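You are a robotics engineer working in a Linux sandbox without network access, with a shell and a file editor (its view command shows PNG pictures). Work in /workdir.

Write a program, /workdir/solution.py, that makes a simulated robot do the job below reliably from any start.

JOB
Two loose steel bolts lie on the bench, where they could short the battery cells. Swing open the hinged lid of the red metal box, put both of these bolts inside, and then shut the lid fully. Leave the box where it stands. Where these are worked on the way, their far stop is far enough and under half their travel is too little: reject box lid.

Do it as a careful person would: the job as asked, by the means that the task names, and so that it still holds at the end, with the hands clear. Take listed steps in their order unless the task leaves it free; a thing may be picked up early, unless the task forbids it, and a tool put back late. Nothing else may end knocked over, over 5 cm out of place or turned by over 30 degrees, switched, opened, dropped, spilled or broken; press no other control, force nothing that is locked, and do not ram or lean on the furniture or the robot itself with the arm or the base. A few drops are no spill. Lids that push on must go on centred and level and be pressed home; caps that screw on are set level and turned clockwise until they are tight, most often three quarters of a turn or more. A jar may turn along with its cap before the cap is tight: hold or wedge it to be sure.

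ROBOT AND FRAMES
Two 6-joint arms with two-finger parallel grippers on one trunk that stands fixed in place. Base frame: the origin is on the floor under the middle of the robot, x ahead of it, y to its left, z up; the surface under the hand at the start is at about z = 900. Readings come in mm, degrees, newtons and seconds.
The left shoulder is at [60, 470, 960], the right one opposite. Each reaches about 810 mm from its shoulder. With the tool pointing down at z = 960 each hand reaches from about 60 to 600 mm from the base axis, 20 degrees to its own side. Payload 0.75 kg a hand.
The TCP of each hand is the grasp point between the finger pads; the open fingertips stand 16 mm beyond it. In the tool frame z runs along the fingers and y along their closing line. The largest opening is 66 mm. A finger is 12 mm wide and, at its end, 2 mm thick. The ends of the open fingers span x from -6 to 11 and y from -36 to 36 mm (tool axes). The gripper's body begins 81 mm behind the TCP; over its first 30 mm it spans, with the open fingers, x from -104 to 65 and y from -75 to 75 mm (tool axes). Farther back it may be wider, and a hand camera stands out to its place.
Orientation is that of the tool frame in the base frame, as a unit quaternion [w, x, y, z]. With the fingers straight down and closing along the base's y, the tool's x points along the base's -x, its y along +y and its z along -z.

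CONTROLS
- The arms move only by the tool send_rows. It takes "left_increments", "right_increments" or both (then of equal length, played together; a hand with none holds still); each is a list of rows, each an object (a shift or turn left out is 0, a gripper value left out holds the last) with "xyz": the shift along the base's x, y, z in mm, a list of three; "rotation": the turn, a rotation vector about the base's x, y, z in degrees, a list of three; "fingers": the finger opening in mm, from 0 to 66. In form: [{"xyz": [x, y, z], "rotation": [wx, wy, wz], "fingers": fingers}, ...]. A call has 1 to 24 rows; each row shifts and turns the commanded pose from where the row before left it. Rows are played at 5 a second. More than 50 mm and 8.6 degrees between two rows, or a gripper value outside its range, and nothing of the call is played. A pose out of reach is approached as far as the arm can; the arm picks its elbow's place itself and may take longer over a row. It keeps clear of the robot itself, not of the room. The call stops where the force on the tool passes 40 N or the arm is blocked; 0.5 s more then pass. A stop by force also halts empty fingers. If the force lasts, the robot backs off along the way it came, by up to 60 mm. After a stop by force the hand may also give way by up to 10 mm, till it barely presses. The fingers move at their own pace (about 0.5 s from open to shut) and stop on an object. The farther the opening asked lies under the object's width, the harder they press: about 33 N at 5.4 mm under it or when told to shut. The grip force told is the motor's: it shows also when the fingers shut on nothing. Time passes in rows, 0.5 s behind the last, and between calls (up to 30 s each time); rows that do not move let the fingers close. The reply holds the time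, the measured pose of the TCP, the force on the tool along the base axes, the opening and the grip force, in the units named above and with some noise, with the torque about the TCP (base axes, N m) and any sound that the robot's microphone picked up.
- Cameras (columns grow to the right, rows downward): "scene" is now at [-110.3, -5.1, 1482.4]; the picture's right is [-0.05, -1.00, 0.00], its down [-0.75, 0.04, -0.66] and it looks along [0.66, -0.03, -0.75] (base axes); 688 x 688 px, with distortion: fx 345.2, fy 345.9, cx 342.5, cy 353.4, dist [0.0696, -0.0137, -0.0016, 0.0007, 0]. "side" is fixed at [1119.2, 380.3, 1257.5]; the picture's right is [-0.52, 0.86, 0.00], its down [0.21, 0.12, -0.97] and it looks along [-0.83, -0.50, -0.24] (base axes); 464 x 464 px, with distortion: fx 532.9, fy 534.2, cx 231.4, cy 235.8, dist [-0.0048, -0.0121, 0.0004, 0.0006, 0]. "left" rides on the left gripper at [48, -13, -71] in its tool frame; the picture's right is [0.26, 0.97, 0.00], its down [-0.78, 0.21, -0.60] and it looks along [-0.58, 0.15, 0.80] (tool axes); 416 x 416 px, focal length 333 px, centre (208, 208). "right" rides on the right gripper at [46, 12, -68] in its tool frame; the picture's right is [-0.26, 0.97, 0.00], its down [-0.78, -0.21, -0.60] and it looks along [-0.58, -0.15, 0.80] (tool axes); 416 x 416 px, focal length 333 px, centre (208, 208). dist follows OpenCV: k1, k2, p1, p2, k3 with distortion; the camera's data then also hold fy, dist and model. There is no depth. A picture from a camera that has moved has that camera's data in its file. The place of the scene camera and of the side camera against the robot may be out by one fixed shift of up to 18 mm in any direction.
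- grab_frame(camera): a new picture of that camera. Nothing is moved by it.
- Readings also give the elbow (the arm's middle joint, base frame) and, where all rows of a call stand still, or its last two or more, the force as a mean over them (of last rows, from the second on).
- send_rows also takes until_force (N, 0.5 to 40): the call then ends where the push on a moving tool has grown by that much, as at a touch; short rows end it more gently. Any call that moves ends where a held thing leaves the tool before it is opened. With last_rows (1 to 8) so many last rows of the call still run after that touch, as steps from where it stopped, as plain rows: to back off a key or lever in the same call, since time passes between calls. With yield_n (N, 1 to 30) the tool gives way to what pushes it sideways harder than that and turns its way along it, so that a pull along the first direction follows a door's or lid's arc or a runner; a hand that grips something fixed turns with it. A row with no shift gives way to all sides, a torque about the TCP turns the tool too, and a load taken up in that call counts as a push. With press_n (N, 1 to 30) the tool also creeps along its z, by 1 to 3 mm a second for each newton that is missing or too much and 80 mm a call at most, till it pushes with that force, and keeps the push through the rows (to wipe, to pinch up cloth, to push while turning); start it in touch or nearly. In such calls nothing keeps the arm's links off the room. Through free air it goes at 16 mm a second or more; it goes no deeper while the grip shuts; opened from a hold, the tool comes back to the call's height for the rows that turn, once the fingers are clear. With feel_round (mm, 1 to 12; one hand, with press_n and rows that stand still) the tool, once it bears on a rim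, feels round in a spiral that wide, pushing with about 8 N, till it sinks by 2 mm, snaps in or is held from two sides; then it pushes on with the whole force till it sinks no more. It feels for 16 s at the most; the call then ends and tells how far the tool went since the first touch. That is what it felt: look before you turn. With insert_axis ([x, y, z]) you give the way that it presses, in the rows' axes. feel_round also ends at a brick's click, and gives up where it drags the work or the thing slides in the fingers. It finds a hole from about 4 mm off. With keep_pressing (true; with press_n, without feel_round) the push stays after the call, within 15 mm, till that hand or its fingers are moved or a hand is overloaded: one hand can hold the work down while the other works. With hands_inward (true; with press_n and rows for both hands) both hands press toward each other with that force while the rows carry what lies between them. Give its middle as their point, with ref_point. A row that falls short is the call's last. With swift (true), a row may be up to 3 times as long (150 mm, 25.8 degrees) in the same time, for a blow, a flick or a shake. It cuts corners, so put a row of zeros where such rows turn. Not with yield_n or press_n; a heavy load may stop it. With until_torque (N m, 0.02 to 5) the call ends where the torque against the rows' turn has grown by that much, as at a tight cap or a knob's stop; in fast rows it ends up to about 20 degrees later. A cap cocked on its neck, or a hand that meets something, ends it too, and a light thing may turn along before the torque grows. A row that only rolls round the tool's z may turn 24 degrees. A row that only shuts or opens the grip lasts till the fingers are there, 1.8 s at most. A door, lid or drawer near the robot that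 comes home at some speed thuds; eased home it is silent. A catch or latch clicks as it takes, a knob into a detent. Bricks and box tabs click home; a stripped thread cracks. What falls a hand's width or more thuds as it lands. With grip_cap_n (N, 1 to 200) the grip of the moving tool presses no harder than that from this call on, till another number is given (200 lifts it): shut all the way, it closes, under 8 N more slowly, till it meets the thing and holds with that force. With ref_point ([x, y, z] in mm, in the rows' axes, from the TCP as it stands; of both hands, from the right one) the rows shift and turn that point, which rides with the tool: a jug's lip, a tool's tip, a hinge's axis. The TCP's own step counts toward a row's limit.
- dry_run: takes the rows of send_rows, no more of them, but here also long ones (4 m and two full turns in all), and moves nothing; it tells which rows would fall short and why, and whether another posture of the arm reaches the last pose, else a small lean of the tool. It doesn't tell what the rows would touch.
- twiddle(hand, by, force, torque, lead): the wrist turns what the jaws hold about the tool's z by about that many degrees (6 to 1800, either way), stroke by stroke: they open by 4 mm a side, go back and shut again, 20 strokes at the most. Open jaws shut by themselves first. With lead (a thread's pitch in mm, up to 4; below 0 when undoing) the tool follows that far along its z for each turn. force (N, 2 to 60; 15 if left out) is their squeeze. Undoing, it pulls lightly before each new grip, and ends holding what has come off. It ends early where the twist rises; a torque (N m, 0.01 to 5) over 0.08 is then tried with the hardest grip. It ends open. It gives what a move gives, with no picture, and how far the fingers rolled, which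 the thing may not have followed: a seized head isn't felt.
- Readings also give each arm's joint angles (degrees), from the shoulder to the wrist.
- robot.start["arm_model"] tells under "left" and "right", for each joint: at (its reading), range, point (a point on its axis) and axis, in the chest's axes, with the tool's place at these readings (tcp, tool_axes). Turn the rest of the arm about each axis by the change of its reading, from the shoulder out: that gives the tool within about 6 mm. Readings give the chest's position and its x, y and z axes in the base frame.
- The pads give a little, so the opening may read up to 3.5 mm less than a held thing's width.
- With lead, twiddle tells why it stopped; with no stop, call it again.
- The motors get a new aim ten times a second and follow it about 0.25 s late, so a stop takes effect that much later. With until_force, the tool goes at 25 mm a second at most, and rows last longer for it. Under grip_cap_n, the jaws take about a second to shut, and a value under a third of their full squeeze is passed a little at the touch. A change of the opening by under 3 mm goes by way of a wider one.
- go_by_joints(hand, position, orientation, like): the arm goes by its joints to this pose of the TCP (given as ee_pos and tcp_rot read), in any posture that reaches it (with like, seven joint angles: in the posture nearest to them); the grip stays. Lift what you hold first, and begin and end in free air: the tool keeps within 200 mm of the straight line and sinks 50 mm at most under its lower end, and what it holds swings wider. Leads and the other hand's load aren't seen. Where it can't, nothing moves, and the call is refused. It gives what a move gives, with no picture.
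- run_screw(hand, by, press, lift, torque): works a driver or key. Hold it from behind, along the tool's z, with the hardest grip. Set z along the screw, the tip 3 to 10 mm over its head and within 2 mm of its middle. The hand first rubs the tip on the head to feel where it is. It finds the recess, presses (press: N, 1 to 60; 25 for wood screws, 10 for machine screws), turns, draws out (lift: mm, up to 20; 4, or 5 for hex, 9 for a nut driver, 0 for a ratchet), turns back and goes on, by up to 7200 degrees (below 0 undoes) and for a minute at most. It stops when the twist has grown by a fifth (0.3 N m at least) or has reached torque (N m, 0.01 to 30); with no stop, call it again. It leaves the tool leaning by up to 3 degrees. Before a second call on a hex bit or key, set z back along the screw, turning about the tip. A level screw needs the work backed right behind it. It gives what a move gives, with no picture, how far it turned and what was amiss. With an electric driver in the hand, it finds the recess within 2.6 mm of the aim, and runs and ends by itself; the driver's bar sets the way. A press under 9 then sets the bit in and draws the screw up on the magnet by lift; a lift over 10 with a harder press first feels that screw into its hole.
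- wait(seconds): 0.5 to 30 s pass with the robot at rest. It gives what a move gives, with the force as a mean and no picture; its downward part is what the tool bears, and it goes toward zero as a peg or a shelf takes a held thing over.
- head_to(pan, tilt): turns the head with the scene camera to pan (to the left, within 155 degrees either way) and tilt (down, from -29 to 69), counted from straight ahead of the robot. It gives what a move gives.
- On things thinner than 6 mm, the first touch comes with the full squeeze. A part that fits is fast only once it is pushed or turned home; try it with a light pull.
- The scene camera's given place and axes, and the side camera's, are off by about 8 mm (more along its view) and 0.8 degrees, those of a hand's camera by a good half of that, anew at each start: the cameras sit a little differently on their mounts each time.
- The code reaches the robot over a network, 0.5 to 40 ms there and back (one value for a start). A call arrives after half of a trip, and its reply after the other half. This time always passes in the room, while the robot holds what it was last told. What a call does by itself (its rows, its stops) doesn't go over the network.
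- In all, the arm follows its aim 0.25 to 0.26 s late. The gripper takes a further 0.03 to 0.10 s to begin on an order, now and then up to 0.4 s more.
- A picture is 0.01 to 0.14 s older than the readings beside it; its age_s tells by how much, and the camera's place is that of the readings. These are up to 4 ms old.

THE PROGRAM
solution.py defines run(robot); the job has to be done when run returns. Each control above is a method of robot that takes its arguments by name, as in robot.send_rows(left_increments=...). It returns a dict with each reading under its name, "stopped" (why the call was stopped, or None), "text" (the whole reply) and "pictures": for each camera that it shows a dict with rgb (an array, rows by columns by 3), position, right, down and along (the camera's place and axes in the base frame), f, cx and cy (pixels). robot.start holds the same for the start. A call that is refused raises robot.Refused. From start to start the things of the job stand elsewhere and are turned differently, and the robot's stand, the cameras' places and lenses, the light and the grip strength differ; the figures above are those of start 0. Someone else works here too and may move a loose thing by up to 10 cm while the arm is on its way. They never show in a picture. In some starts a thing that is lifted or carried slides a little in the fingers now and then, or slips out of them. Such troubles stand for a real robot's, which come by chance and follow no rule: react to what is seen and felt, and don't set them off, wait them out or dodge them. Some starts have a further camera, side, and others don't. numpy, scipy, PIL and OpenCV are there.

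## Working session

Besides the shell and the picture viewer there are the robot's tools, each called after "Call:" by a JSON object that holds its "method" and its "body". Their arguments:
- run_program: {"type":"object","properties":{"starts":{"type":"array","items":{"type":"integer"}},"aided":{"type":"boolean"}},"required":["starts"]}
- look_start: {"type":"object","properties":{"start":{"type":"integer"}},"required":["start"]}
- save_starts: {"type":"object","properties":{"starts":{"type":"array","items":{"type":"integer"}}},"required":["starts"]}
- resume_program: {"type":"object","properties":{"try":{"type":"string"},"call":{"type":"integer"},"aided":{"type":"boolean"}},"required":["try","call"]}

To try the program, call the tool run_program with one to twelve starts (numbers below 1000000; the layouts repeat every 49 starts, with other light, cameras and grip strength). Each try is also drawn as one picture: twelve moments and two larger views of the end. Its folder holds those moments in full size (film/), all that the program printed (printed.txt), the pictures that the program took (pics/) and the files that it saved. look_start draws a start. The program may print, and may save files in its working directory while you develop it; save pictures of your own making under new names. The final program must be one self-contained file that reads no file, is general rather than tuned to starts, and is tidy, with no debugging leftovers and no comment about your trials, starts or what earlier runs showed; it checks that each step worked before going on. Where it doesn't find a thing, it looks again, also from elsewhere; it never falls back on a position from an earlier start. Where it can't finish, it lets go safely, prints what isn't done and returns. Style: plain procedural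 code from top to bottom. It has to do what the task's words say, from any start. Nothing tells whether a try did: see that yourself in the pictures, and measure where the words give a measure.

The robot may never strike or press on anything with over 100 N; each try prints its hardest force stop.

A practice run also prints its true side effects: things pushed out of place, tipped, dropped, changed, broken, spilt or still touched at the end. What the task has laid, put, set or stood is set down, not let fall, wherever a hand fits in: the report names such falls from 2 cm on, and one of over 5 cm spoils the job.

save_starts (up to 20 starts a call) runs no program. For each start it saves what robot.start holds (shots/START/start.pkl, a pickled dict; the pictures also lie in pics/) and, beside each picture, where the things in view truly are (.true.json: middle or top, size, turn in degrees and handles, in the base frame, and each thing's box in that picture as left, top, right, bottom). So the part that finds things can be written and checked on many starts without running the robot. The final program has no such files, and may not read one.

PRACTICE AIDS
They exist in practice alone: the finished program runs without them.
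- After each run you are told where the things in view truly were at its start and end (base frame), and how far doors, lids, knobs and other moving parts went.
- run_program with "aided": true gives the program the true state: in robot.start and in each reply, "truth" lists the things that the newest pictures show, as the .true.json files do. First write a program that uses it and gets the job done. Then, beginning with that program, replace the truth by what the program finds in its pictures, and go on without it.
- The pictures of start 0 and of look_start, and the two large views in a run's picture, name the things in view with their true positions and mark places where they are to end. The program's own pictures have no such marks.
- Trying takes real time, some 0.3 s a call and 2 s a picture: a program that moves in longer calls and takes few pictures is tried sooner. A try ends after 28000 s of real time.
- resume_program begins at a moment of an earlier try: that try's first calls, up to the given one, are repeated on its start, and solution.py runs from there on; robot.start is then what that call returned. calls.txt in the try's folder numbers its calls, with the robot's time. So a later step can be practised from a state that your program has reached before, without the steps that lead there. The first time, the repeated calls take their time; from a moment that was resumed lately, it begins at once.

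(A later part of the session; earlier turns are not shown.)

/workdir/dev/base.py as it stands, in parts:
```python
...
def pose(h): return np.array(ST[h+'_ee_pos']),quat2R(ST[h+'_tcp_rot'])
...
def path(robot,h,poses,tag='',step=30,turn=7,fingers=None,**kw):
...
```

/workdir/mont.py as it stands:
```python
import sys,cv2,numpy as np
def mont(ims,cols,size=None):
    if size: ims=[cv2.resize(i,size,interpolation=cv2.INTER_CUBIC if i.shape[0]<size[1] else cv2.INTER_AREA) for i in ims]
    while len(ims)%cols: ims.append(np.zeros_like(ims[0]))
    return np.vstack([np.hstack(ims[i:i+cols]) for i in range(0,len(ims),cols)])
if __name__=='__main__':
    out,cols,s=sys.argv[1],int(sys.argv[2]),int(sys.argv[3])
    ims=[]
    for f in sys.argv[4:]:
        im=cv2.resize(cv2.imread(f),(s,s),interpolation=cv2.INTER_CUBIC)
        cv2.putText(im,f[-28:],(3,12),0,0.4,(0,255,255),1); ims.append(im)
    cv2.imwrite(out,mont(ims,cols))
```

View /workdir/my/a.png

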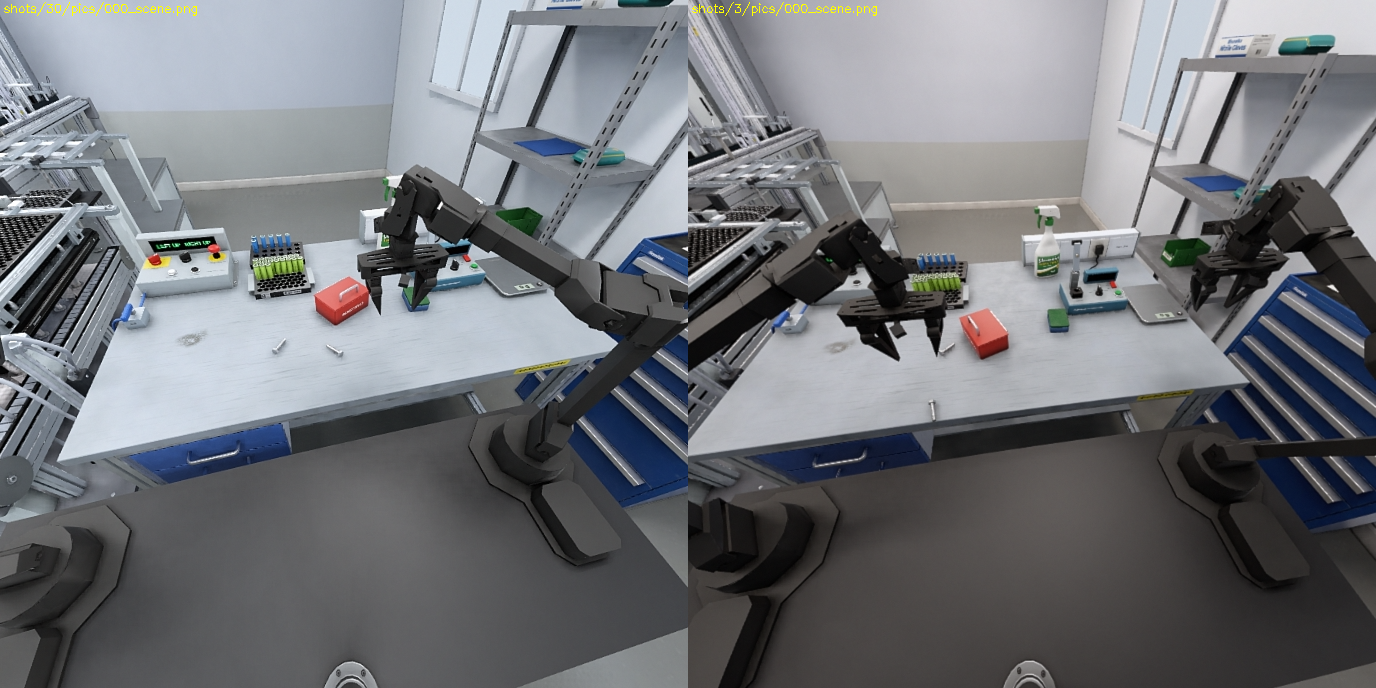

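```bash
cd /workdir && cat > /tmp/v.py <<'E'
import pickle,sys,cv2; sys.path.insert(0,'.')
from mont import mont
ims=[]
for r,sl in [('007_start2',slice(0,24,7)),('007_start47',slice(1,24,7))]:
    L=pickle.load(open(f'runs/{r}/log.pkl','rb'))
    ims+=[list(d['pictures'].values())[0]['rgb'][...,::-1] for d in L if d['tag']=='box'][sl]
for r in ['004_start1','005_start33']:
    L=pickle.load(open(f'runs/{r}/log.pkl','rb'))
    P=[(d['tag'],c,p['rgb'][...,::-1]) for d in L[1:] if d.get('pictures') and d['tag']!='box' for c,p in d['pictures'].items()]
    print([(a,b) for a,b,_ in P])
    ims+=[p[2] for p in P if p[1] in('left','right')][-2:]
cv2.imwrite('my/a.png',mont(ims,4))
E
python3 /tmp/v.py
```

```text
[('', 'left'), ('shape0', 'scene'), ('shut0', 'scene'), ('f0', 'left'), ('shape45', 'scene'), ('shape90', 'scene'), ('shut90', 'scene'), ('f0', 'left'), ('shape135', 'scene'), ('shape180', 'scene'), ('f12', 'left'), ('f30', 'left'), ('f45', 'left'), ('f66', 'left')]
[('', 'side'), ('', 'side'), ('', 'side'), ('', 'side'), ('', 'scene'), ('shape0', 'scene'), ('shape90', 'scene'), ('shut90', 'scene'), ('shape180', 'scene')]
```

View /workdir/my/a.png

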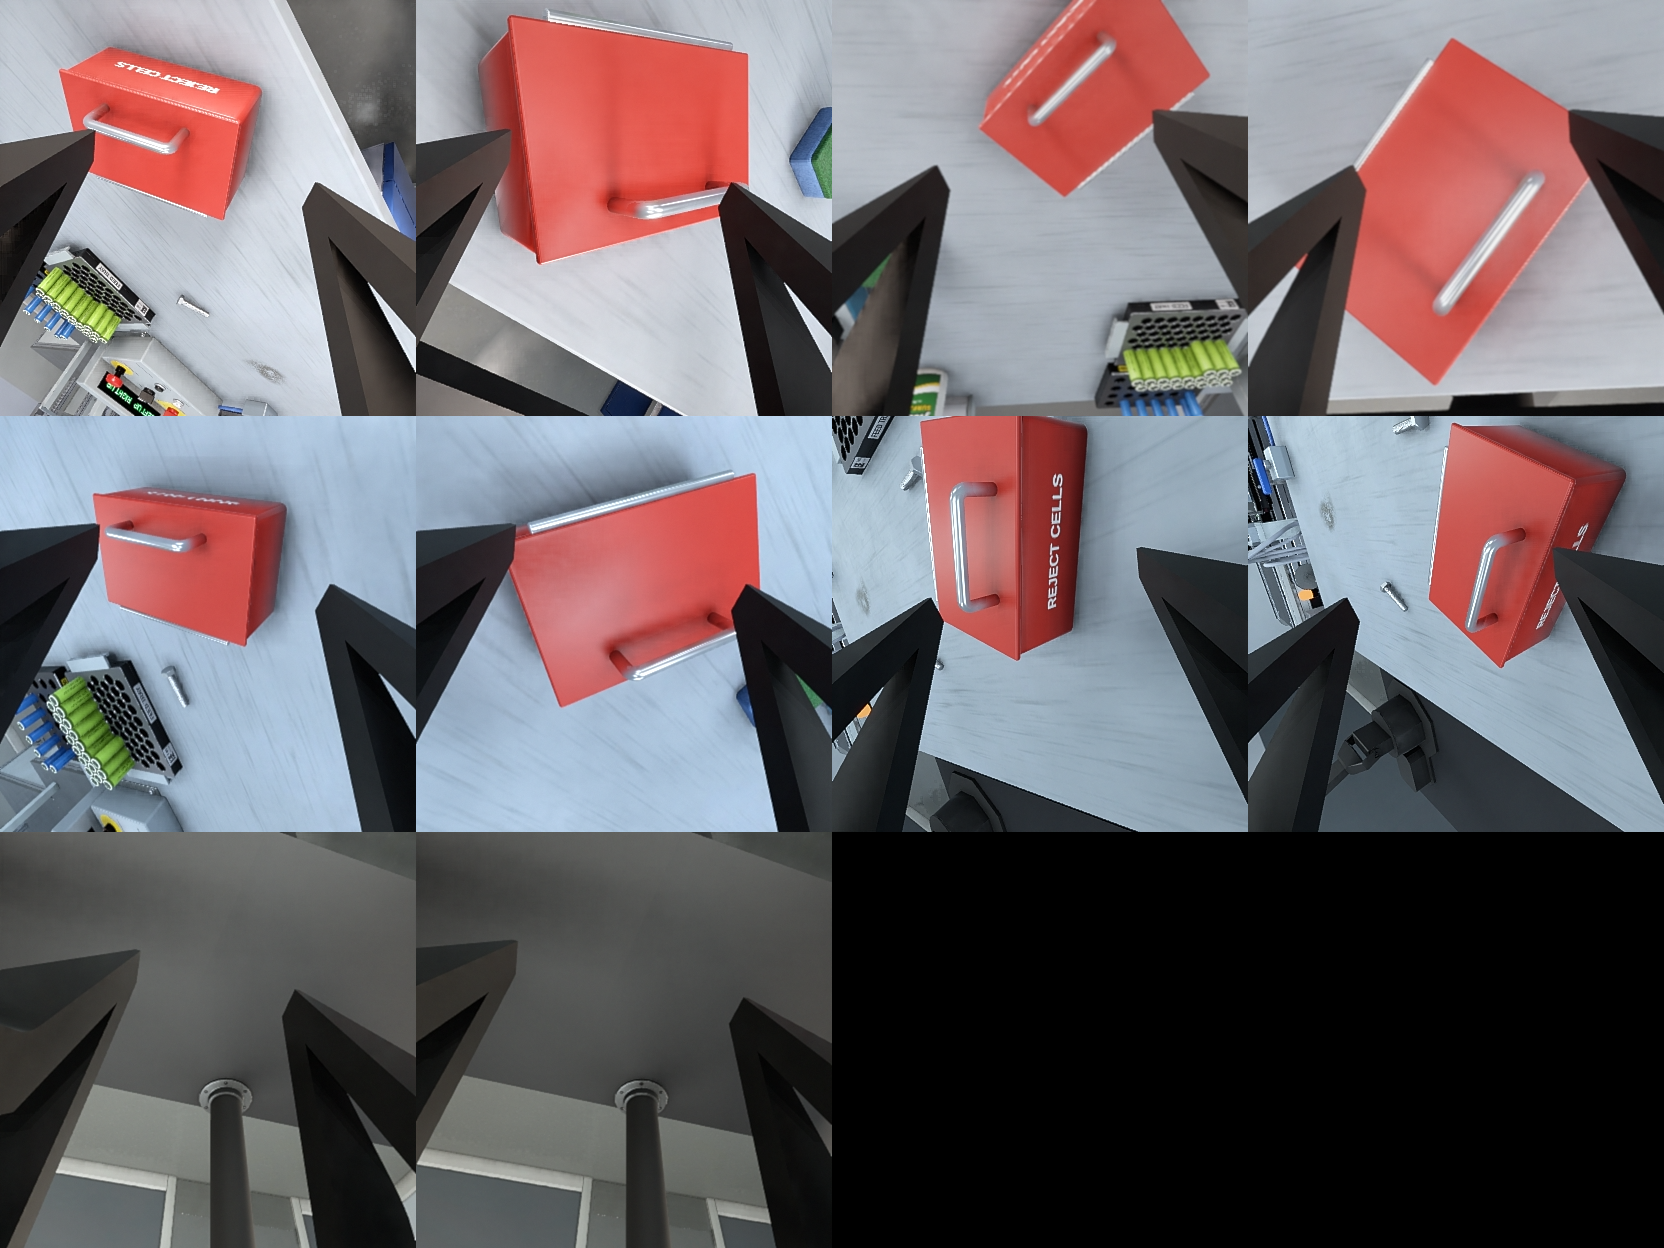

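```bash
cd /workdir && mkdir -p src && cat > src/p1.py <<'E'
"""Open the red box, put the two loose bolts into it, and shut it. Units: mm and degrees."""
import itertools

import cv2
import numpy as np
from scipy.ndimage import map_coordinates
from scipy.optimize import least_squares
from scipy.spatial.transform import Rotation

X, Y, Z = np.eye(3)
BENCH = 900.0

# Arms. Joints: waist, shoulder, elbow, forearm roll, wrist pitch, tool roll.
SIDE = {'left': 1.0, 'right': -1.0}
UPPER, FORE, HAND, CRANK = 305.8, 300.0, 199.7, 11.25
TOOL = np.array([[0, 0, 1.0], [0, 1, 0], [-1, 0, 0]])
JOINT_LOW = np.array([-60, -70, 27, -150, 12, -168])
JOINT_HIGH = np.array([110, 64, 165, 150, 121, 168])
TIP = np.array([2.8, 0, 16])

# Box frame: origin under its middle, x along the hinge, y toward the hinge.
# Lid frame: the same axes when shut, origin on the hinge.
BODY = np.array([[-75, -50, 0], [75, 50, 60.0]])
SLAB = np.array([[-77, -105, -1], [77, -1, 2.0]])
HINGE = np.array([0, 53, 62.0])
BAR = np.array([0, -83, 29.0])
OPEN = 105.0
BOLT_LENGTH, BOLT_HEIGHT, BOLTS = 58.0, 8.0, 2

# What the pictures refine. Arm: joint offsets, shift, camera turn. Scene camera: shift, turn.
# Box: x, y, yaw, lid angle.
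PART = {'left': np.arange(12), 'right': np.arange(12, 24), 'scene': np.arange(24, 30), 'box': np.arange(30, 34)}
SPREAD = np.array(([0.7] * 3 + [2.7] * 3 + [3] * 3 + [0.5] * 3) * 2 + [12] * 3 + [0.6] * 3 + [100, 100, 90, 0.1])


class Trouble(Exception):
    """A step did not work; the text tells which."""


# ---------------------------------------------------------------- geometry

def rot(axis, angle):
    """Rotation matrices about one unit axis, for one angle or an array of them."""
    a = np.radians(angle)[..., None, None]
    k = np.array([[0, -axis[2], axis[1]], [axis[2], 0, -axis[0]], [-axis[1], axis[0], 0]])
    return np.eye(3) + np.sin(a) * k + (1 - np.cos(a)) * (k @ k)


def turn(vector):
    return Rotation.from_rotvec(vector, degrees=True).as_matrix()


def norm(v):
    return np.sqrt(np.einsum('...i,...i->...', v, v))


def atan(y, x):
    return np.degrees(np.arctan2(y, x))


def acos(c):
    return np.degrees(np.arccos(np.clip(c, -1, 1)))


def shoulder(hand):
    return np.array([60.0, 470 * SIDE[hand], 960])


def forward(hand, q):
    """TCP position and tool axes for joint angles."""
    s = -SIDE[hand]
    waist = rot(Z, s * q[..., 0])
    upper = waist @ rot(Y, q[..., 1] + CRANK)
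    fore = waist @ rot(Y, q[..., 1] + q[..., 2] - 90)
    wrist = fore @ rot(X, s * q[..., 3]) @ rot(Y, q[..., 4]) @ rot(X, s * q[..., 5])
    return shoulder(hand) + upper[..., 2] * UPPER + fore[..., 0] * FORE + wrist[..., 0] * HAND, wrist @ TOOL


def inverse(hand, p, axes):
    """Joint angles for tool poses. Out of reach, the elbow angle falls below its range."""
    s = -SIDE[hand]
    w = p - axes[..., 2] * HAND - shoulder(hand)
    d = norm(w)
    waist = atan(w[..., 1], w[..., 0])
    lift = acos(w[..., 2] / d) - acos((UPPER ** 2 + d * d - FORE ** 2) / (2 * UPPER * d)) - CRANK
    elbow = acos((d * d - UPPER ** 2 - FORE ** 2) / (2 * UPPER * FORE)) + CRANK
    m = np.swapaxes(rot(Z, waist) @ rot(Y, lift + elbow - 90), -1, -2) @ axes @ TOOL.T
    return np.stack([s * waist, lift, elbow - np.maximum(d - UPPER - FORE, 0),
                     s * atan(m[..., 1, 0], -m[..., 2, 0]), acos(m[..., 0, 0]),
                     s * atan(m[..., 0, 1], m[..., 0, 2])], -1)


def home(hand):
    return inverse(hand, shoulder(hand) + [240, 0, 200], np.diag([-1.0, 1, -1]))


HOME = home('left')


def arm_shift(hand, errors):
    return errors[6:9] + forward(hand, HOME)[0] - forward(hand, HOME + errors[:6])[0]


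def tool_pose(state, hand, q):
    """Where the tool truly is at these joint readings."""
    errors = state[PART[hand]]
    p, axes = forward(hand, q + errors[:6])
    return p + arm_shift(hand, errors), axes


def joints_for(state, hand, p, axes):
    """The joint readings at which the tool truly has this pose."""
    errors = state[PART[hand]]
    return inverse(hand, p - arm_shift(hand, errors), axes) - errors[:6]


def from_box(box, points):
    return points @ rot(Z, box[2]).T + [box[0], box[1], BENCH]


def from_lid(box, points, angle):
    return from_box(box, points @ rot(-X, angle).T + HINGE)

E
cat > src/p2.py <<'E'

# ---------------------------------------------------------------- seeing

BODY_POINTS = np.array([[sx * (70 + 5 * np.cos(a)), sy * (45 + 5 * np.sin(a)), z] for sx in (-1, 1) for sy in (-1, 1)
                        for a in np.radians([0, 45, 90]) for z in BODY[:, 2]])
SLAB_POINTS = np.array(list(itertools.product(*SLAB.T)))
BAR_POINTS = BAR + np.outer(np.linspace(-28, 28, 15), X)
STEEL_POINTS = np.vstack([BAR_POINTS, np.outer(np.linspace(-60, 60, 31), X)]
                         + [BAR + x * X - np.outer(np.linspace(0, 24, 7), Z) for x in (-32, 32)])


def sample(image, uv):
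    return map_coordinates(image, [uv[..., 1], uv[..., 0]], order=1, mode='nearest')


def given_axes(pic):
    u, _, v = np.linalg.svd(np.array([pic['right'], pic['down'], pic['along']], float).T)
    return u @ v


def project(pic, place, points):
    local = (points - place[0]) @ place[1]
    depth = np.maximum(local[..., 2], 1.0)
    x, y = local[..., 0] / depth, local[..., 1] / depth
    if 'dist' in pic:
        k1, k2, p1, p2, k3 = pic['dist']
        r = np.minimum(x * x + y * y, 3)
        gain = 1 + k1 * r + k2 * r ** 2 + k3 * r ** 3
        x, y = x * gain + 2 * p1 * x * y + p2 * (r + 2 * x * x), y * gain + p1 * (r + 2 * y * y) + 2 * p2 * x * y
    return np.stack([pic['f'] * x + pic['cx'], pic.get('fy', pic['f']) * y + pic['cy']], -1)


def camera_place(state, pic):
    """True position and axes of the camera that took a picture."""
    errors = state[PART[pic['name']]]
    if pic['name'] == 'scene':
        return pic['position'] + errors[:3], turn(errors[3:]) @ given_axes(pic)
    p, axes = tool_pose(state, pic['name'], pic['joints'])
    axes = axes @ turn(errors[9:])
    return p + axes @ pic['mount'][0], axes @ pic['mount'][1]


def find_mount(hand, pic, tool_axes, width):
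    """Place of a hand camera in the tool frame, from the outline of the dark fingertips."""
    outline = np.array([[[x, s * (width / 2 + y), z] for x, y, z in
                         [(12.6, 10.5, -4), (7.9, 0.3, 16), (-2.1, 0, 16), (-8.8, 1.7, -4)]][::s] for s in (-1, 1)])
    axes = tool_axes.T @ given_axes(pic)
    position = np.array([48.1, -12.8 * SIDE[hand], -70.8])
    light = cv2.GaussianBlur(pic['rgb'].max(2).astype(np.float32), (0, 0), 0.8)
    for span, step, gap in [(15, 1.5, 4), (3, 0.5, 1.5), (0.5, 0.125, 1.2)]:
        tries = position + np.array(list(itertools.product(np.arange(-span, span + 0.01, step), repeat=3)))
        uv = project(pic, (tries[:, None, None], axes), outline)
        edges = np.diff(uv, axis=2)
        normals = (edges[..., ::-1] * [1, -1] / norm(edges)[..., None])[:, :, :, None] * gap
        points = uv[:, :, :-1, None] + edges[:, :, :, None] * np.linspace(0.1, 0.9, 6)[:, None]
        outer, inner = sample(light, points - normals), sample(light, points + normals)
        contrast = (outer - inner) / (outer + inner + 20) if gap > 2 else outer - inner
        position = tries[contrast.mean((1, 2, 3)).argmax()]
    return position, axes


def redness(pic):
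    """How red each pixel is, and the mask of the clearly red ones."""
    rgb = cv2.GaussianBlur(pic['rgb'].astype(np.float32), (0, 0), 0.7)
    red = rgb[..., 0] - rgb[..., 1:].max(2)
    mask = (red > 18) & (red > 0.2 * rgb[..., 0]) & (rgb[..., 0] > 55) & (rgb[..., 1] - rgb[..., 2] < 0.5 * red)
    return red, cv2.morphologyEx(mask.astype(np.uint8), cv2.MORPH_OPEN, np.ones((3, 3)))


def largest_patch(mask):
    count, labels, stats, _ = cv2.connectedComponentsWithStats(cv2.dilate(mask, np.ones((9, 9))))
    return mask * (labels == 1 + stats[1:, 4].argmax()) if count > 1 else mask


def red_outline(pic, red, mask):
    """Points where the red of the mask meets something light, to a fraction of a pixel."""
    contours = cv2.findContours(mask, cv2.RETR_EXTERNAL, cv2.CHAIN_APPROX_NONE)[0]
    points = np.vstack([c[:, 0] for c in contours]).astype(float)
    slope = np.gradient(cv2.GaussianBlur(mask.astype(np.float32), (0, 0), 2))
    normals = -np.stack([sample(s, points) for s in slope[::-1]], -1)
    normals /= norm(normals)[:, None] + 1e-9
    steps = np.arange(-4, 4.1, 0.5)
    lines = points[:, None] + normals[:, None] * steps[:, None]
    weight = np.maximum(-np.diff(sample(red, lines)), 0) ** 3
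    offset = weight @ (steps[1:] - 0.25) / (weight.sum(1) + 1e-9)
    light = pic['rgb'][..., 1].astype(np.float32)
    good = (lines.min((1, 2)) > 0) & (lines.max((1, 2)) < len(mask) - 1)
    good &= sample(light, lines[:, -1]) > 0.45 * np.percentile(light, 85)
    return (points + normals * offset[:, None])[good]


def hull_distance(corners, points):
    hull = corners[cv2.convexHull(corners.astype(np.float32), returnPoints=False)[:, 0]]
    edges = np.roll(hull, -1, 0) - hull
    normals = edges[:, ::-1] * [1, -1] / (norm(edges)[:, None] + 1e-9)
    return (points @ normals.T - (hull * normals).sum(1)).max(1)


def box_corners(pic, place, box):
    """The corners of body and lid in a picture."""
    return [project(pic, place, part) for part in (from_box(box, BODY_POINTS), from_lid(box, SLAB_POINTS, box[3]))]


def box_mask(pic, place, box):
    mask = np.zeros(pic['rgb'].shape[:2], np.uint8)
    for corners in box_corners(pic, place, box):
        cv2.fillConvexPoly(mask, cv2.convexHull(np.clip(corners * 8, -1e5, 1e5).astype(np.int32)), 1, shift=3)
    return mask


def fit_outline(state, cov, pic, outline):
    """Refine box and camera errors together, so that the box model fits its outline in a picture."""
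    index = np.r_[PART[pic['name']], PART['box']]
    root = np.linalg.cholesky(cov[np.ix_(index, index)])
    basis = cov[:, index] @ np.linalg.inv(root).T
    n = len(index)

    def model(z):
        now = state + basis @ z[:n]
        position, axes = camera_place(now, pic)
        return (position + 0.8 * z[n:n + 3], turn(0.2 * z[n + 3:]) @ axes), now[PART['box']]

    def misfit(z, points):
        return np.minimum(*[hull_distance(corners, points) for corners in box_corners(pic, *model(z))])

    def residuals(z, points, scale):
        d = misfit(z, points) / scale
        return np.r_[np.sign(d) * np.sqrt(np.log1p(d * d)) * 0.8, z]

    z = np.zeros(n + 6)
    for scale in (25, 5, 0.8):
        place, box = model(z)
        steel = from_lid(box, STEEL_POINTS, box[3])
        gap = norm(outline[:, None] - project(pic, place, steel)) - 5 * pic['f'] / norm(steel - place[0])
        points = outline[(gap.min(1) > 2) | (scale > 1)]
        points = points[::len(points) // 150 + 1]
        fit = least_squares(residuals, z, args=(points, scale), max_nfev=25, ftol=1e-4)
        z = fit.x
    left = np.linalg.inv(fit.jac.T @ fit.jac)[:n, :n]
    return state + basis @ z[:n], cov - basis @ (np.eye(n) - left) @ basis.T, np.mean(abs(misfit(z, points)) < 1.2), z

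E
cat > dev/t_cal.py <<'E'
exec(open('src/p1.py').read()+open('src/p2.py').read())
import pickle,sys,time; sys.path.insert(0,'.')
np.set_printoptions(suppress=True,linewidth=220,formatter={'float':lambda x:f'{x:5.1f}'})
I=[0,1,3,4,5,6]
def load(run):
    L=pickle.load(open(f'runs/{run}/log.pkl','rb')); s=L[0]
    mount={h:find_mount(h,s['pictures'][h],forward(h,np.array(s[h+'_joint angles'])[I])[1],s[h+'_width']) for h in SIDE}
    T={t['name']:t for t in s['truth']}; ax=T['reject box lid']['axis']; box=np.array([*T['reject box']['centre'][:2],atan(-ax[1],-ax[0]),0])
    pics=[]
    for d in L:
        if 'left_ee_pos' in d: st=d
        if d['tag']=='box':
            (h,pic),=d['pictures'].items(); pic=dict(pic,name=h,joints=np.array(st[h+'_joint angles'])[I],mount=mount[h])
            red,m=redness(pic); pic['E']=red_outline(pic,red,largest_patch(m)); pics.append(pic)
    return box,pics
RUNS=['006_start12','006_start24','006_start42','007_start2','007_start35','007_start47','007_start48']
if __name__=='__main__':
  for run in RUNS:
    box,pics=load(run)
    for h in SIDE:
        st=np.zeros(34); st[30:]=box; sp=SPREAD.copy(); sp[30:33]=.5; sp[PART[h][6:9]]=10; cov=np.diag(sp**2); out=[]; t=time.time(); Zs=[]
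        for pic in pics:
            if pic['name']!=h: continue
            rel=lambda s:(lambda c:(from_lid(s[30:],BAR,0)-c[0])@c[1])(camera_place(s,pic))
            a=rel(st); st,cov,g,z=fit_outline(st,cov,pic,pic['E']); out.append((norm(rel(st)-a),g)); Zs.append(z[-6:])
        print(run[-2:],h[0],st[PART[h]],'jump',np.array(out)[:,0].round().astype(int),'minq',round(min(o[1] for o in out),2),np.std(Zs).round(2),round(time.time()-t,1))
E
python3 dev/t_cal.py
```

```text
12 l [ -0.2   0.9  -0.9  -1.1  -5.7  -2.3  -3.1   2.7   6.8  -0.6  -0.3   0.1] jump [27  1  3  1  2  1  1  1  0  0  0  0  0  0  0  0  0  0] minq 0.1 0.53 3.6
12 r [ -0.4  -0.7   0.4   2.9   1.6   4.4   1.5   0.2  -0.1   0.2   0.3   0.1] jump [19  1  2  1  2  0  0  0  0  1  1  1  0  0  0  0  0  0] minq 0.69 0.67 3.2
24 l [  0.0  -0.1   0.1   0.6   0.4   1.1   0.1   1.8   2.6   0.5   0.1  -0.0] jump [4 1 2 1 1 0 1 0 0 0 0 0 0 1 0 0 0 0] minq 0.73 0.54 3.5
24 r [ -0.4   0.1   0.5   0.6  -1.8  -1.9  -1.6   0.6   3.6   0.5   0.6  -0.1] jump [9 1 4 0 2 0 1 0 0 1 0 0 0 0 0 0 0 0] minq 0.69 0.58 2.8
42 l [  0.6   0.4  -0.4  -2.7   0.2  -0.8  -3.1   6.2   1.9  -0.0  -0.2   0.0] jump [4 0 4 1 1 0 1 1 0 0 0 0 1 0 0 1 0 0] minq 0.82 0.54 2.4
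42 r [ -1.3   1.1  -0.1  -0.6  -4.0  -2.5  -7.0 -17.0   2.9  -0.1   2.2  -0.1] jump [28  1 31  4  3  2  4  3  2  2  0  2  1  1  1  1  0  1] minq 0.19 1.61 3.5
t2 l [  0.6   0.5  -0.1  -4.3   0.0   3.0  -4.9   5.6   2.5  -0.6   0.4  -0.1] jump [13  2  1  2  1  3  1  1  1  0  0  0] minq 0.56 0.66 1.9
t2 r [  0.2  -0.3   0.0  -1.2   1.1  -2.3  -3.3  -3.6   3.1  -0.3   0.3  -0.1] jump [12  2  1  1  1  1  2  0  0  0  0  0] minq 0.83 0.62 1.8
35 l [ -0.7   0.7  -0.2   3.6  -2.6   2.3   5.2   0.8  10.1   0.2   0.3  -0.1] jump [31  2  1  8  3  1  0  0  0  1  1  1] minq 0.55 0.75 2.7
35 r [  0.0  -0.1  -0.9  -0.6   4.4   5.1  -6.6  -3.1   4.4   0.0  -0.2   0.2] jump [27  4  2  1  1  1  0  0  1  0  0  0] minq 0.85 0.65 2.5
47 l [  0.4   0.8  -0.0  -0.1   1.6  -1.5   4.1   3.3   8.3   0.1  -0.1   0.1] jump [6 1 2 1 4 1 0 0 0 0 0 1] minq 0.68 0.64 2.5
47 r [ -0.1   0.1   0.2  -0.6  -1.2   1.3  -2.7  -2.0   3.0   0.1   0.6   0.0] jump [3 2 2 1 1 1 0 0 0 0 0 0] minq 0.67 0.47 2.3
48 l [  0.1   0.8  -0.6  -0.5  -1.5   0.9   1.8   4.8   7.9   0.3  -0.0  -0.0] jump [10  2  4  1  1  0  1  0  0  0  0  0] minq 0.9 0.51 2.1
48 r [ -0.2   0.2  -0.4  -0.1   0.8  -0.9  -4.9  -3.2   5.5   0.0   0.5   0.0] jump [25 10  4  3  4  4  1  1  1  1  1  0] minq 0.5 1.38 2.1
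```

```bash
cd /workdir && cat > /tmp/v.py <<'E'
__name__='x'
exec(open('dev/t_cal.py').read())
from mont import mont
ims=[]
def draw(pic,st):
    im=pic['rgb'][...,::-1].copy()
    for c in box_corners(pic,camera_place(st,pic),st[30:]): cv2.polylines(im,[(cv2.convexHull(c.astype(np.float32))*16).astype(np.int32)],True,(0,255,0),1,cv2.LINE_AA,4)
    for e in pic['E'].round().astype(int): im[e[1],e[0]]=(255,0,0)
    return im
for run in RUNS:
    box,pics=load(run); G=[]
    for pic in pics:
        st=np.zeros(34); st[30:]=box; sp=SPREAD.copy(); sp[30:33]=3; cov=np.diag(sp**2)
        st,cov,g,z=fit_outline(st,cov,pic,pic['E']); G.append(int(g*100))
        if g<.6: ims.append(draw(pic,st))
    print(run,G)
cv2.imwrite('my/a.png',mont(ims[::max(1,len(ims)//12)][:12],4))
E
python3 /tmp/v.py
```

```text
006_start12 [95, 97, 96, 55, 90, 91, 100, 100, 100, 100, 45, 62, 95, 96, 94, 97, 43, 38, 67, 86, 89, 95, 82, 82, 100, 82, 99, 98, 93, 92, 96, 92, 88, 95, 88, 90]
006_start24 [83, 100, 93, 85, 73, 84, 87, 95, 75, 91, 88, 82, 87, 60, 90, 94, 93, 99, 97, 95, 94, 89, 95, 93, 47, 53, 78, 8, 83, 91, 96, 49, 94, 94, 93, 79]
006_start42 [90, 91, 95, 96, 92, 93, 88, 89, 82, 92, 92, 93, 96, 91, 91, 89, 94, 90, 32, 47, 96, 89, 92, 77, 41, 38, 53, 76, 69, 66, 97, 98, 60, 90, 43, 50]
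007_start2 [87, 94, 85, 95, 95, 52, 43, 84, 14, 93, 40, 87, 88, 97, 97, 99, 90, 94, 90, 95, 81, 100, 84, 92]
007_start35 [92, 100, 92, 96, 38, 34, 95, 96, 88, 42, 40, 89, 94, 89, 96, 89, 89, 79, 68, 95, 99, 99, 76, 90]
007_start47 [97, 71, 86, 90, 47, 94, 100, 89, 99, 97, 95, 94, 94, 93, 93, 96, 100, 92, 96, 79, 78, 96, 67, 97]
007_start48 [99, 97, 95, 99, 99, 74, 90, 100, 97, 41, 90, 94, 46, 93, 73, 29, 92, 89, 65, 76, 67, 29, 83, 36]
```

View /workdir/my/a.png

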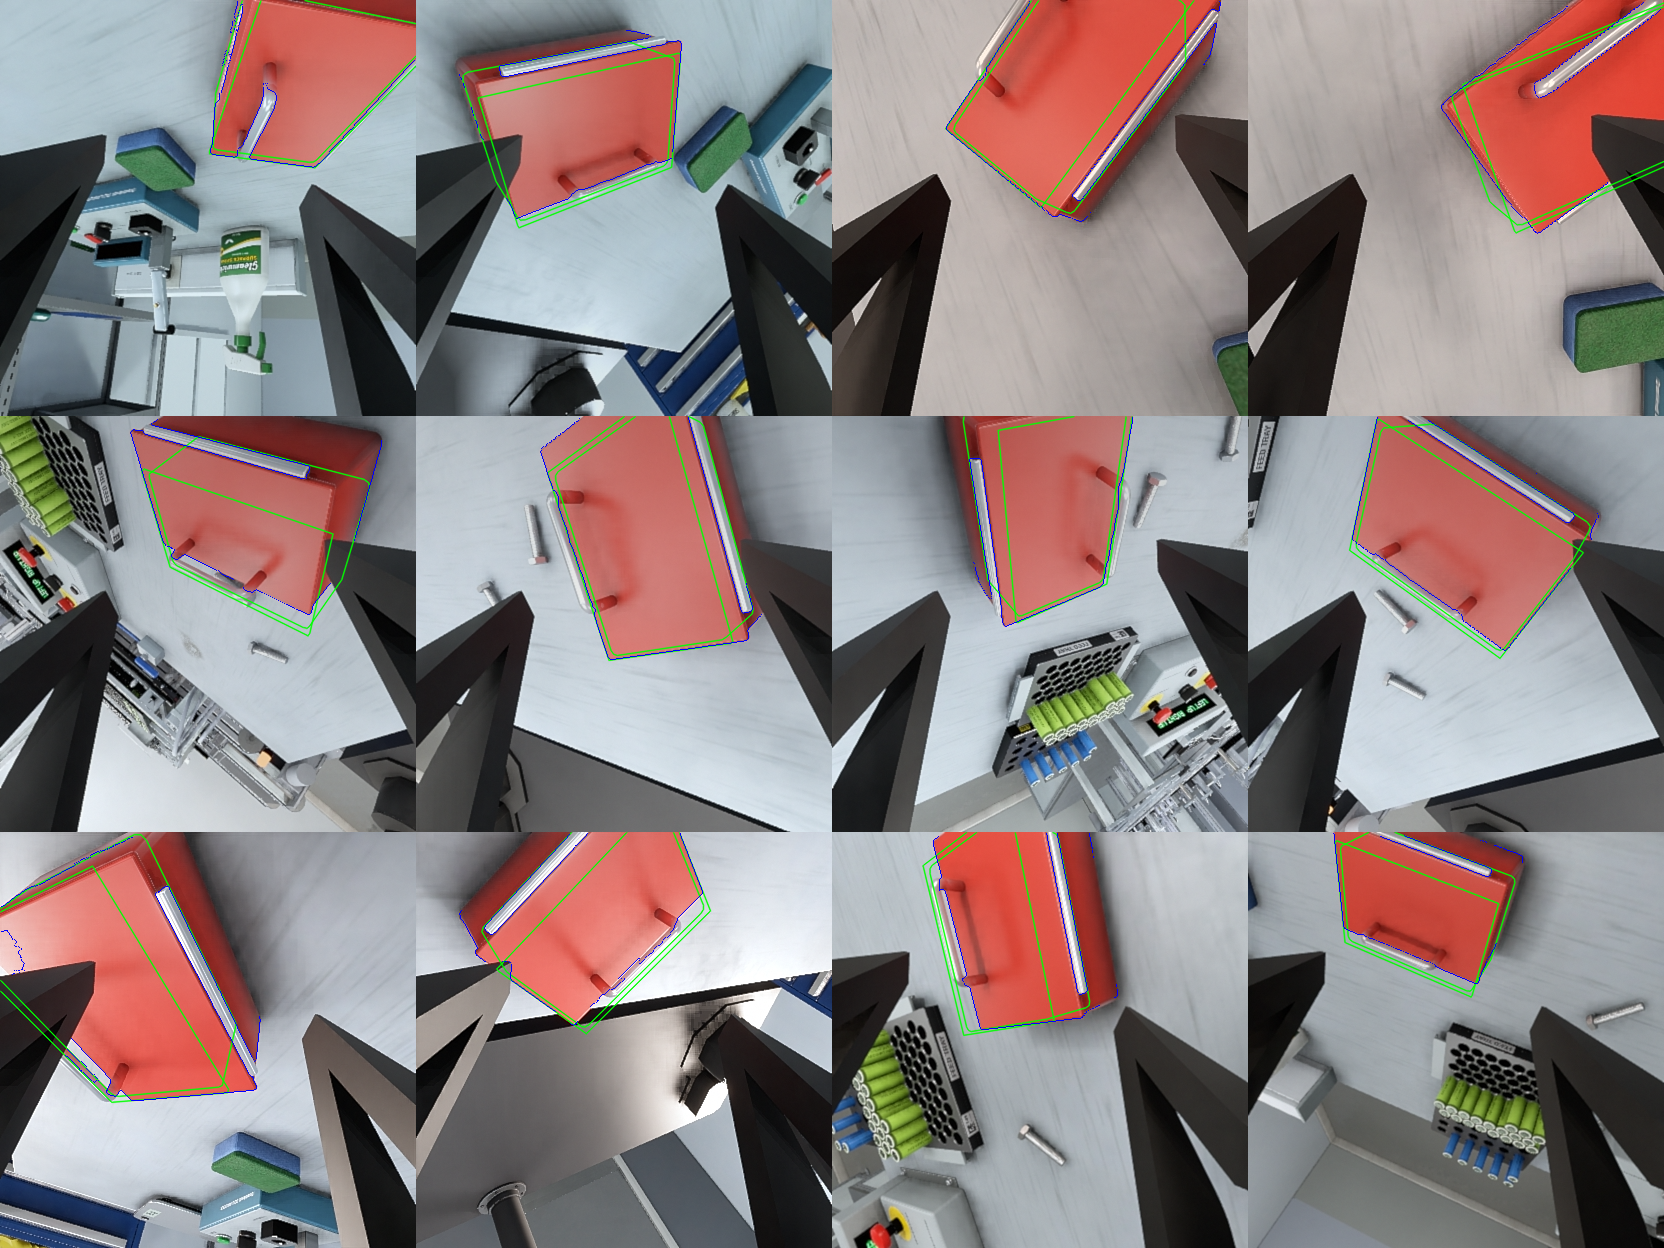

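```bash
cd /workdir && python3 - <<'E'
s=open('src/p2.py').read()
s=s.replace("""    z = np.zeros(n + 6)
    for scale in (25, 5, 0.8):
""","""    z = np.zeros(n + 6)
    outermost = hull_distance(outline, outline) > -2.5
    for scale in (25, 5, 1.5, 0.8):
""").replace("points = outline[(gap.min(1) > 2) | (scale > 1)]","points = outline[((gap.min(1) > 2) | (scale > 2)) & (outermost | (scale < 1))]")
s=s.replace("np.sqrt(np.log1p(d * d)) * 0.8, z]","np.sqrt(np.log1p(d * d)) * (0.7 + scale / 8), z]")
open('src/p2.py','w').write(s)
E
python3 /tmp/v.py; python3 dev/t_cal.py
```

```text
006_start12 [95, 100, 95, 60, 88, 93, 100, 100, 100, 100, 90, 96, 97, 96, 95, 97, 68, 53, 66, 86, 89, 95, 82, 93, 100, 100, 100, 98, 94, 93, 96, 93, 88, 94, 88, 90]
006_start24 [83, 100, 93, 85, 73, 84, 87, 95, 74, 91, 88, 82, 87, 60, 92, 94, 95, 99, 98, 97, 95, 94, 94, 93, 93, 87, 89, 95, 94, 91, 96, 84, 94, 77, 83, 79]
006_start42 [90, 91, 95, 96, 89, 97, 89, 92, 97, 98, 92, 93, 96, 90, 91, 88, 94, 90, 89, 47, 96, 90, 92, 92, 98, 38, 54, 76, 95, 87, 97, 98, 89, 90, 97, 92]
007_start2 [87, 93, 95, 98, 94, 100, 64, 83, 17, 94, 86, 87, 88, 97, 97, 99, 90, 94, 90, 95, 89, 100, 87, 91]
007_start35 [90, 99, 91, 96, 62, 96, 96, 96, 88, 90, 84, 89, 96, 88, 96, 89, 97, 83, 68, 96, 98, 99, 98, 97]
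007_start47 [96, 72, 87, 90, 80, 94, 100, 78, 99, 96, 95, 94, 94, 92, 93, 96, 100, 92, 97, 79, 95, 96, 67, 97]
007_start48 [99, 97, 99, 99, 99, 74, 92, 100, 95, 91, 95, 94, 94, 93, 98, 96, 97, 90, 92, 78, 89, 91, 88, 92]
12 l [ -0.2   0.9  -0.8  -1.1  -5.7  -2.4  -3.3   2.5   6.5  -0.7  -0.3   0.1] jump [27  1  3  1  2  1  0  1  0  0  0  0  0  0  0  0  0  0] minq 0.1 0.54 4.7
12 r [ -0.4  -0.7   0.5   2.9   1.6   4.4   1.6   0.3  -0.3   0.2   0.3   0.2] jump [20  2  2  1  1  0  0  0  0  1  1  1  0  0  0  0  0  0] minq 0.66 0.67 4.6
24 l [  0.0  -0.2   0.1   0.6   0.4   1.1   0.1   1.8   2.5   0.5   0.1  -0.0] jump [4 1 2 1 1 0 1 0 0 0 0 0 0 1 0 0 0 0] minq 0.74 0.54 3.6
24 r [ -0.4   0.1   0.6   0.6  -1.9  -1.9  -1.2   0.5   3.7   0.5   0.6  -0.1] jump [9 1 4 0 2 0 1 0 0 1 0 0 0 0 0 0 0 0] minq 0.64 0.59 3.4
42 l [  0.6   0.4  -0.4  -2.7   0.2  -0.8  -3.1   6.2   1.9  -0.0  -0.2   0.0] jump [4 0 3 1 1 0 1 1 0 0 0 0 1 0 0 1 0 0] minq 0.82 0.54 2.8
42 r [  0.4   0.2   0.2  -1.6  -1.9   0.9  -1.4  -3.0   3.0   0.3   0.3   0.0] jump [11  0  4  0  1  0  0  0  0  0  0  0  0  0  0  0  0  0] minq 0.79 0.45 3.5
t2 l [  0.7   0.6  -0.1  -4.3  -0.2   3.3  -3.3   6.4   2.9  -0.5   0.3  -0.1] jump [13  2  1  2  1  1  1  0  1  0  0  0] minq 0.6 0.49 2.4
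t2 r [  0.3  -0.3  -0.0  -1.2   1.1  -2.3  -3.1  -3.6   3.1  -0.4   0.2  -0.1] jump [12  2  1  1  1  1  2  0  0  0  0  0] minq 0.85 0.62 2.5
35 l [ -0.7   0.7  -0.2   3.6  -2.6   2.3   5.1   0.7  10.2   0.2   0.3  -0.1] jump [31  1  1  8  3  1  0  0  0  1  1  1] minq 0.88 0.76 2.6
35 r [  0.0  -0.0  -0.9  -0.6   4.4   5.1  -6.6  -2.9   4.4   0.0  -0.2   0.2] jump [27  4  2  1  1  1  0  0  1  0  0  0] minq 0.89 0.66 2.6
47 l [  0.4   0.7  -0.0  -0.1   1.6  -1.5   3.8   3.2   8.1   0.1  -0.1   0.1] jump [6 1 2 1 4 1 0 0 0 0 0 1] minq 0.68 0.64 2.2
47 r [ -0.1   0.1   0.2  -0.6  -1.1   1.3  -2.7  -2.0   3.0   0.1   0.6   0.0] jump [3 2 2 1 1 1 0 0 0 0 0 0] minq 0.74 0.47 2.3
48 l [  0.1   0.8  -0.6  -0.5  -1.5   0.9   2.0   4.9   7.8   0.3  -0.0  -0.0] jump [10  2  4  1  1  0  1  0  0  0  0  0] minq 0.9 0.5 2.2
48 r [  0.2   0.1  -0.3  -0.3   0.7  -0.3  -1.7  -2.9   4.7   0.0   0.3   0.0] jump [9 9 2 1 1 2 0 1 0 0 0 0] minq 0.65 0.62 2.1
```

```bash
cd /workdir && cat > /tmp/v2.py <<'E'
exec(open('src/p1.py').read()+open('src/p2.py').read())
import pickle,sys,json; sys.path.insert(0,'.')
from mont import mont
ims=[]
for s in range(0,49,3):
    st=pickle.load(open(f'shots/{s}/start.pkl','rb')); pic=dict(st['pictures']['scene'],name='scene')
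    g=np.stack(np.meshgrid(np.arange(780,220,-2.),np.arange(460,-360,-2.),[908],indexing='ij'),-1)[:,:,0]
    uv=project(pic,camera_place(np.zeros(34),pic),g).astype(np.float32)
    ims.append(cv2.remap(pic['rgb'],uv,None,cv2.INTER_CUBIC)[...,::-1])
rows=[np.hstack(ims[i:i+4]) for i in range(0,16,4)]
cv2.imwrite('my/a.png',np.vstack(rows))
E
python3 /tmp/v2.py
```

```text
(no output)
```

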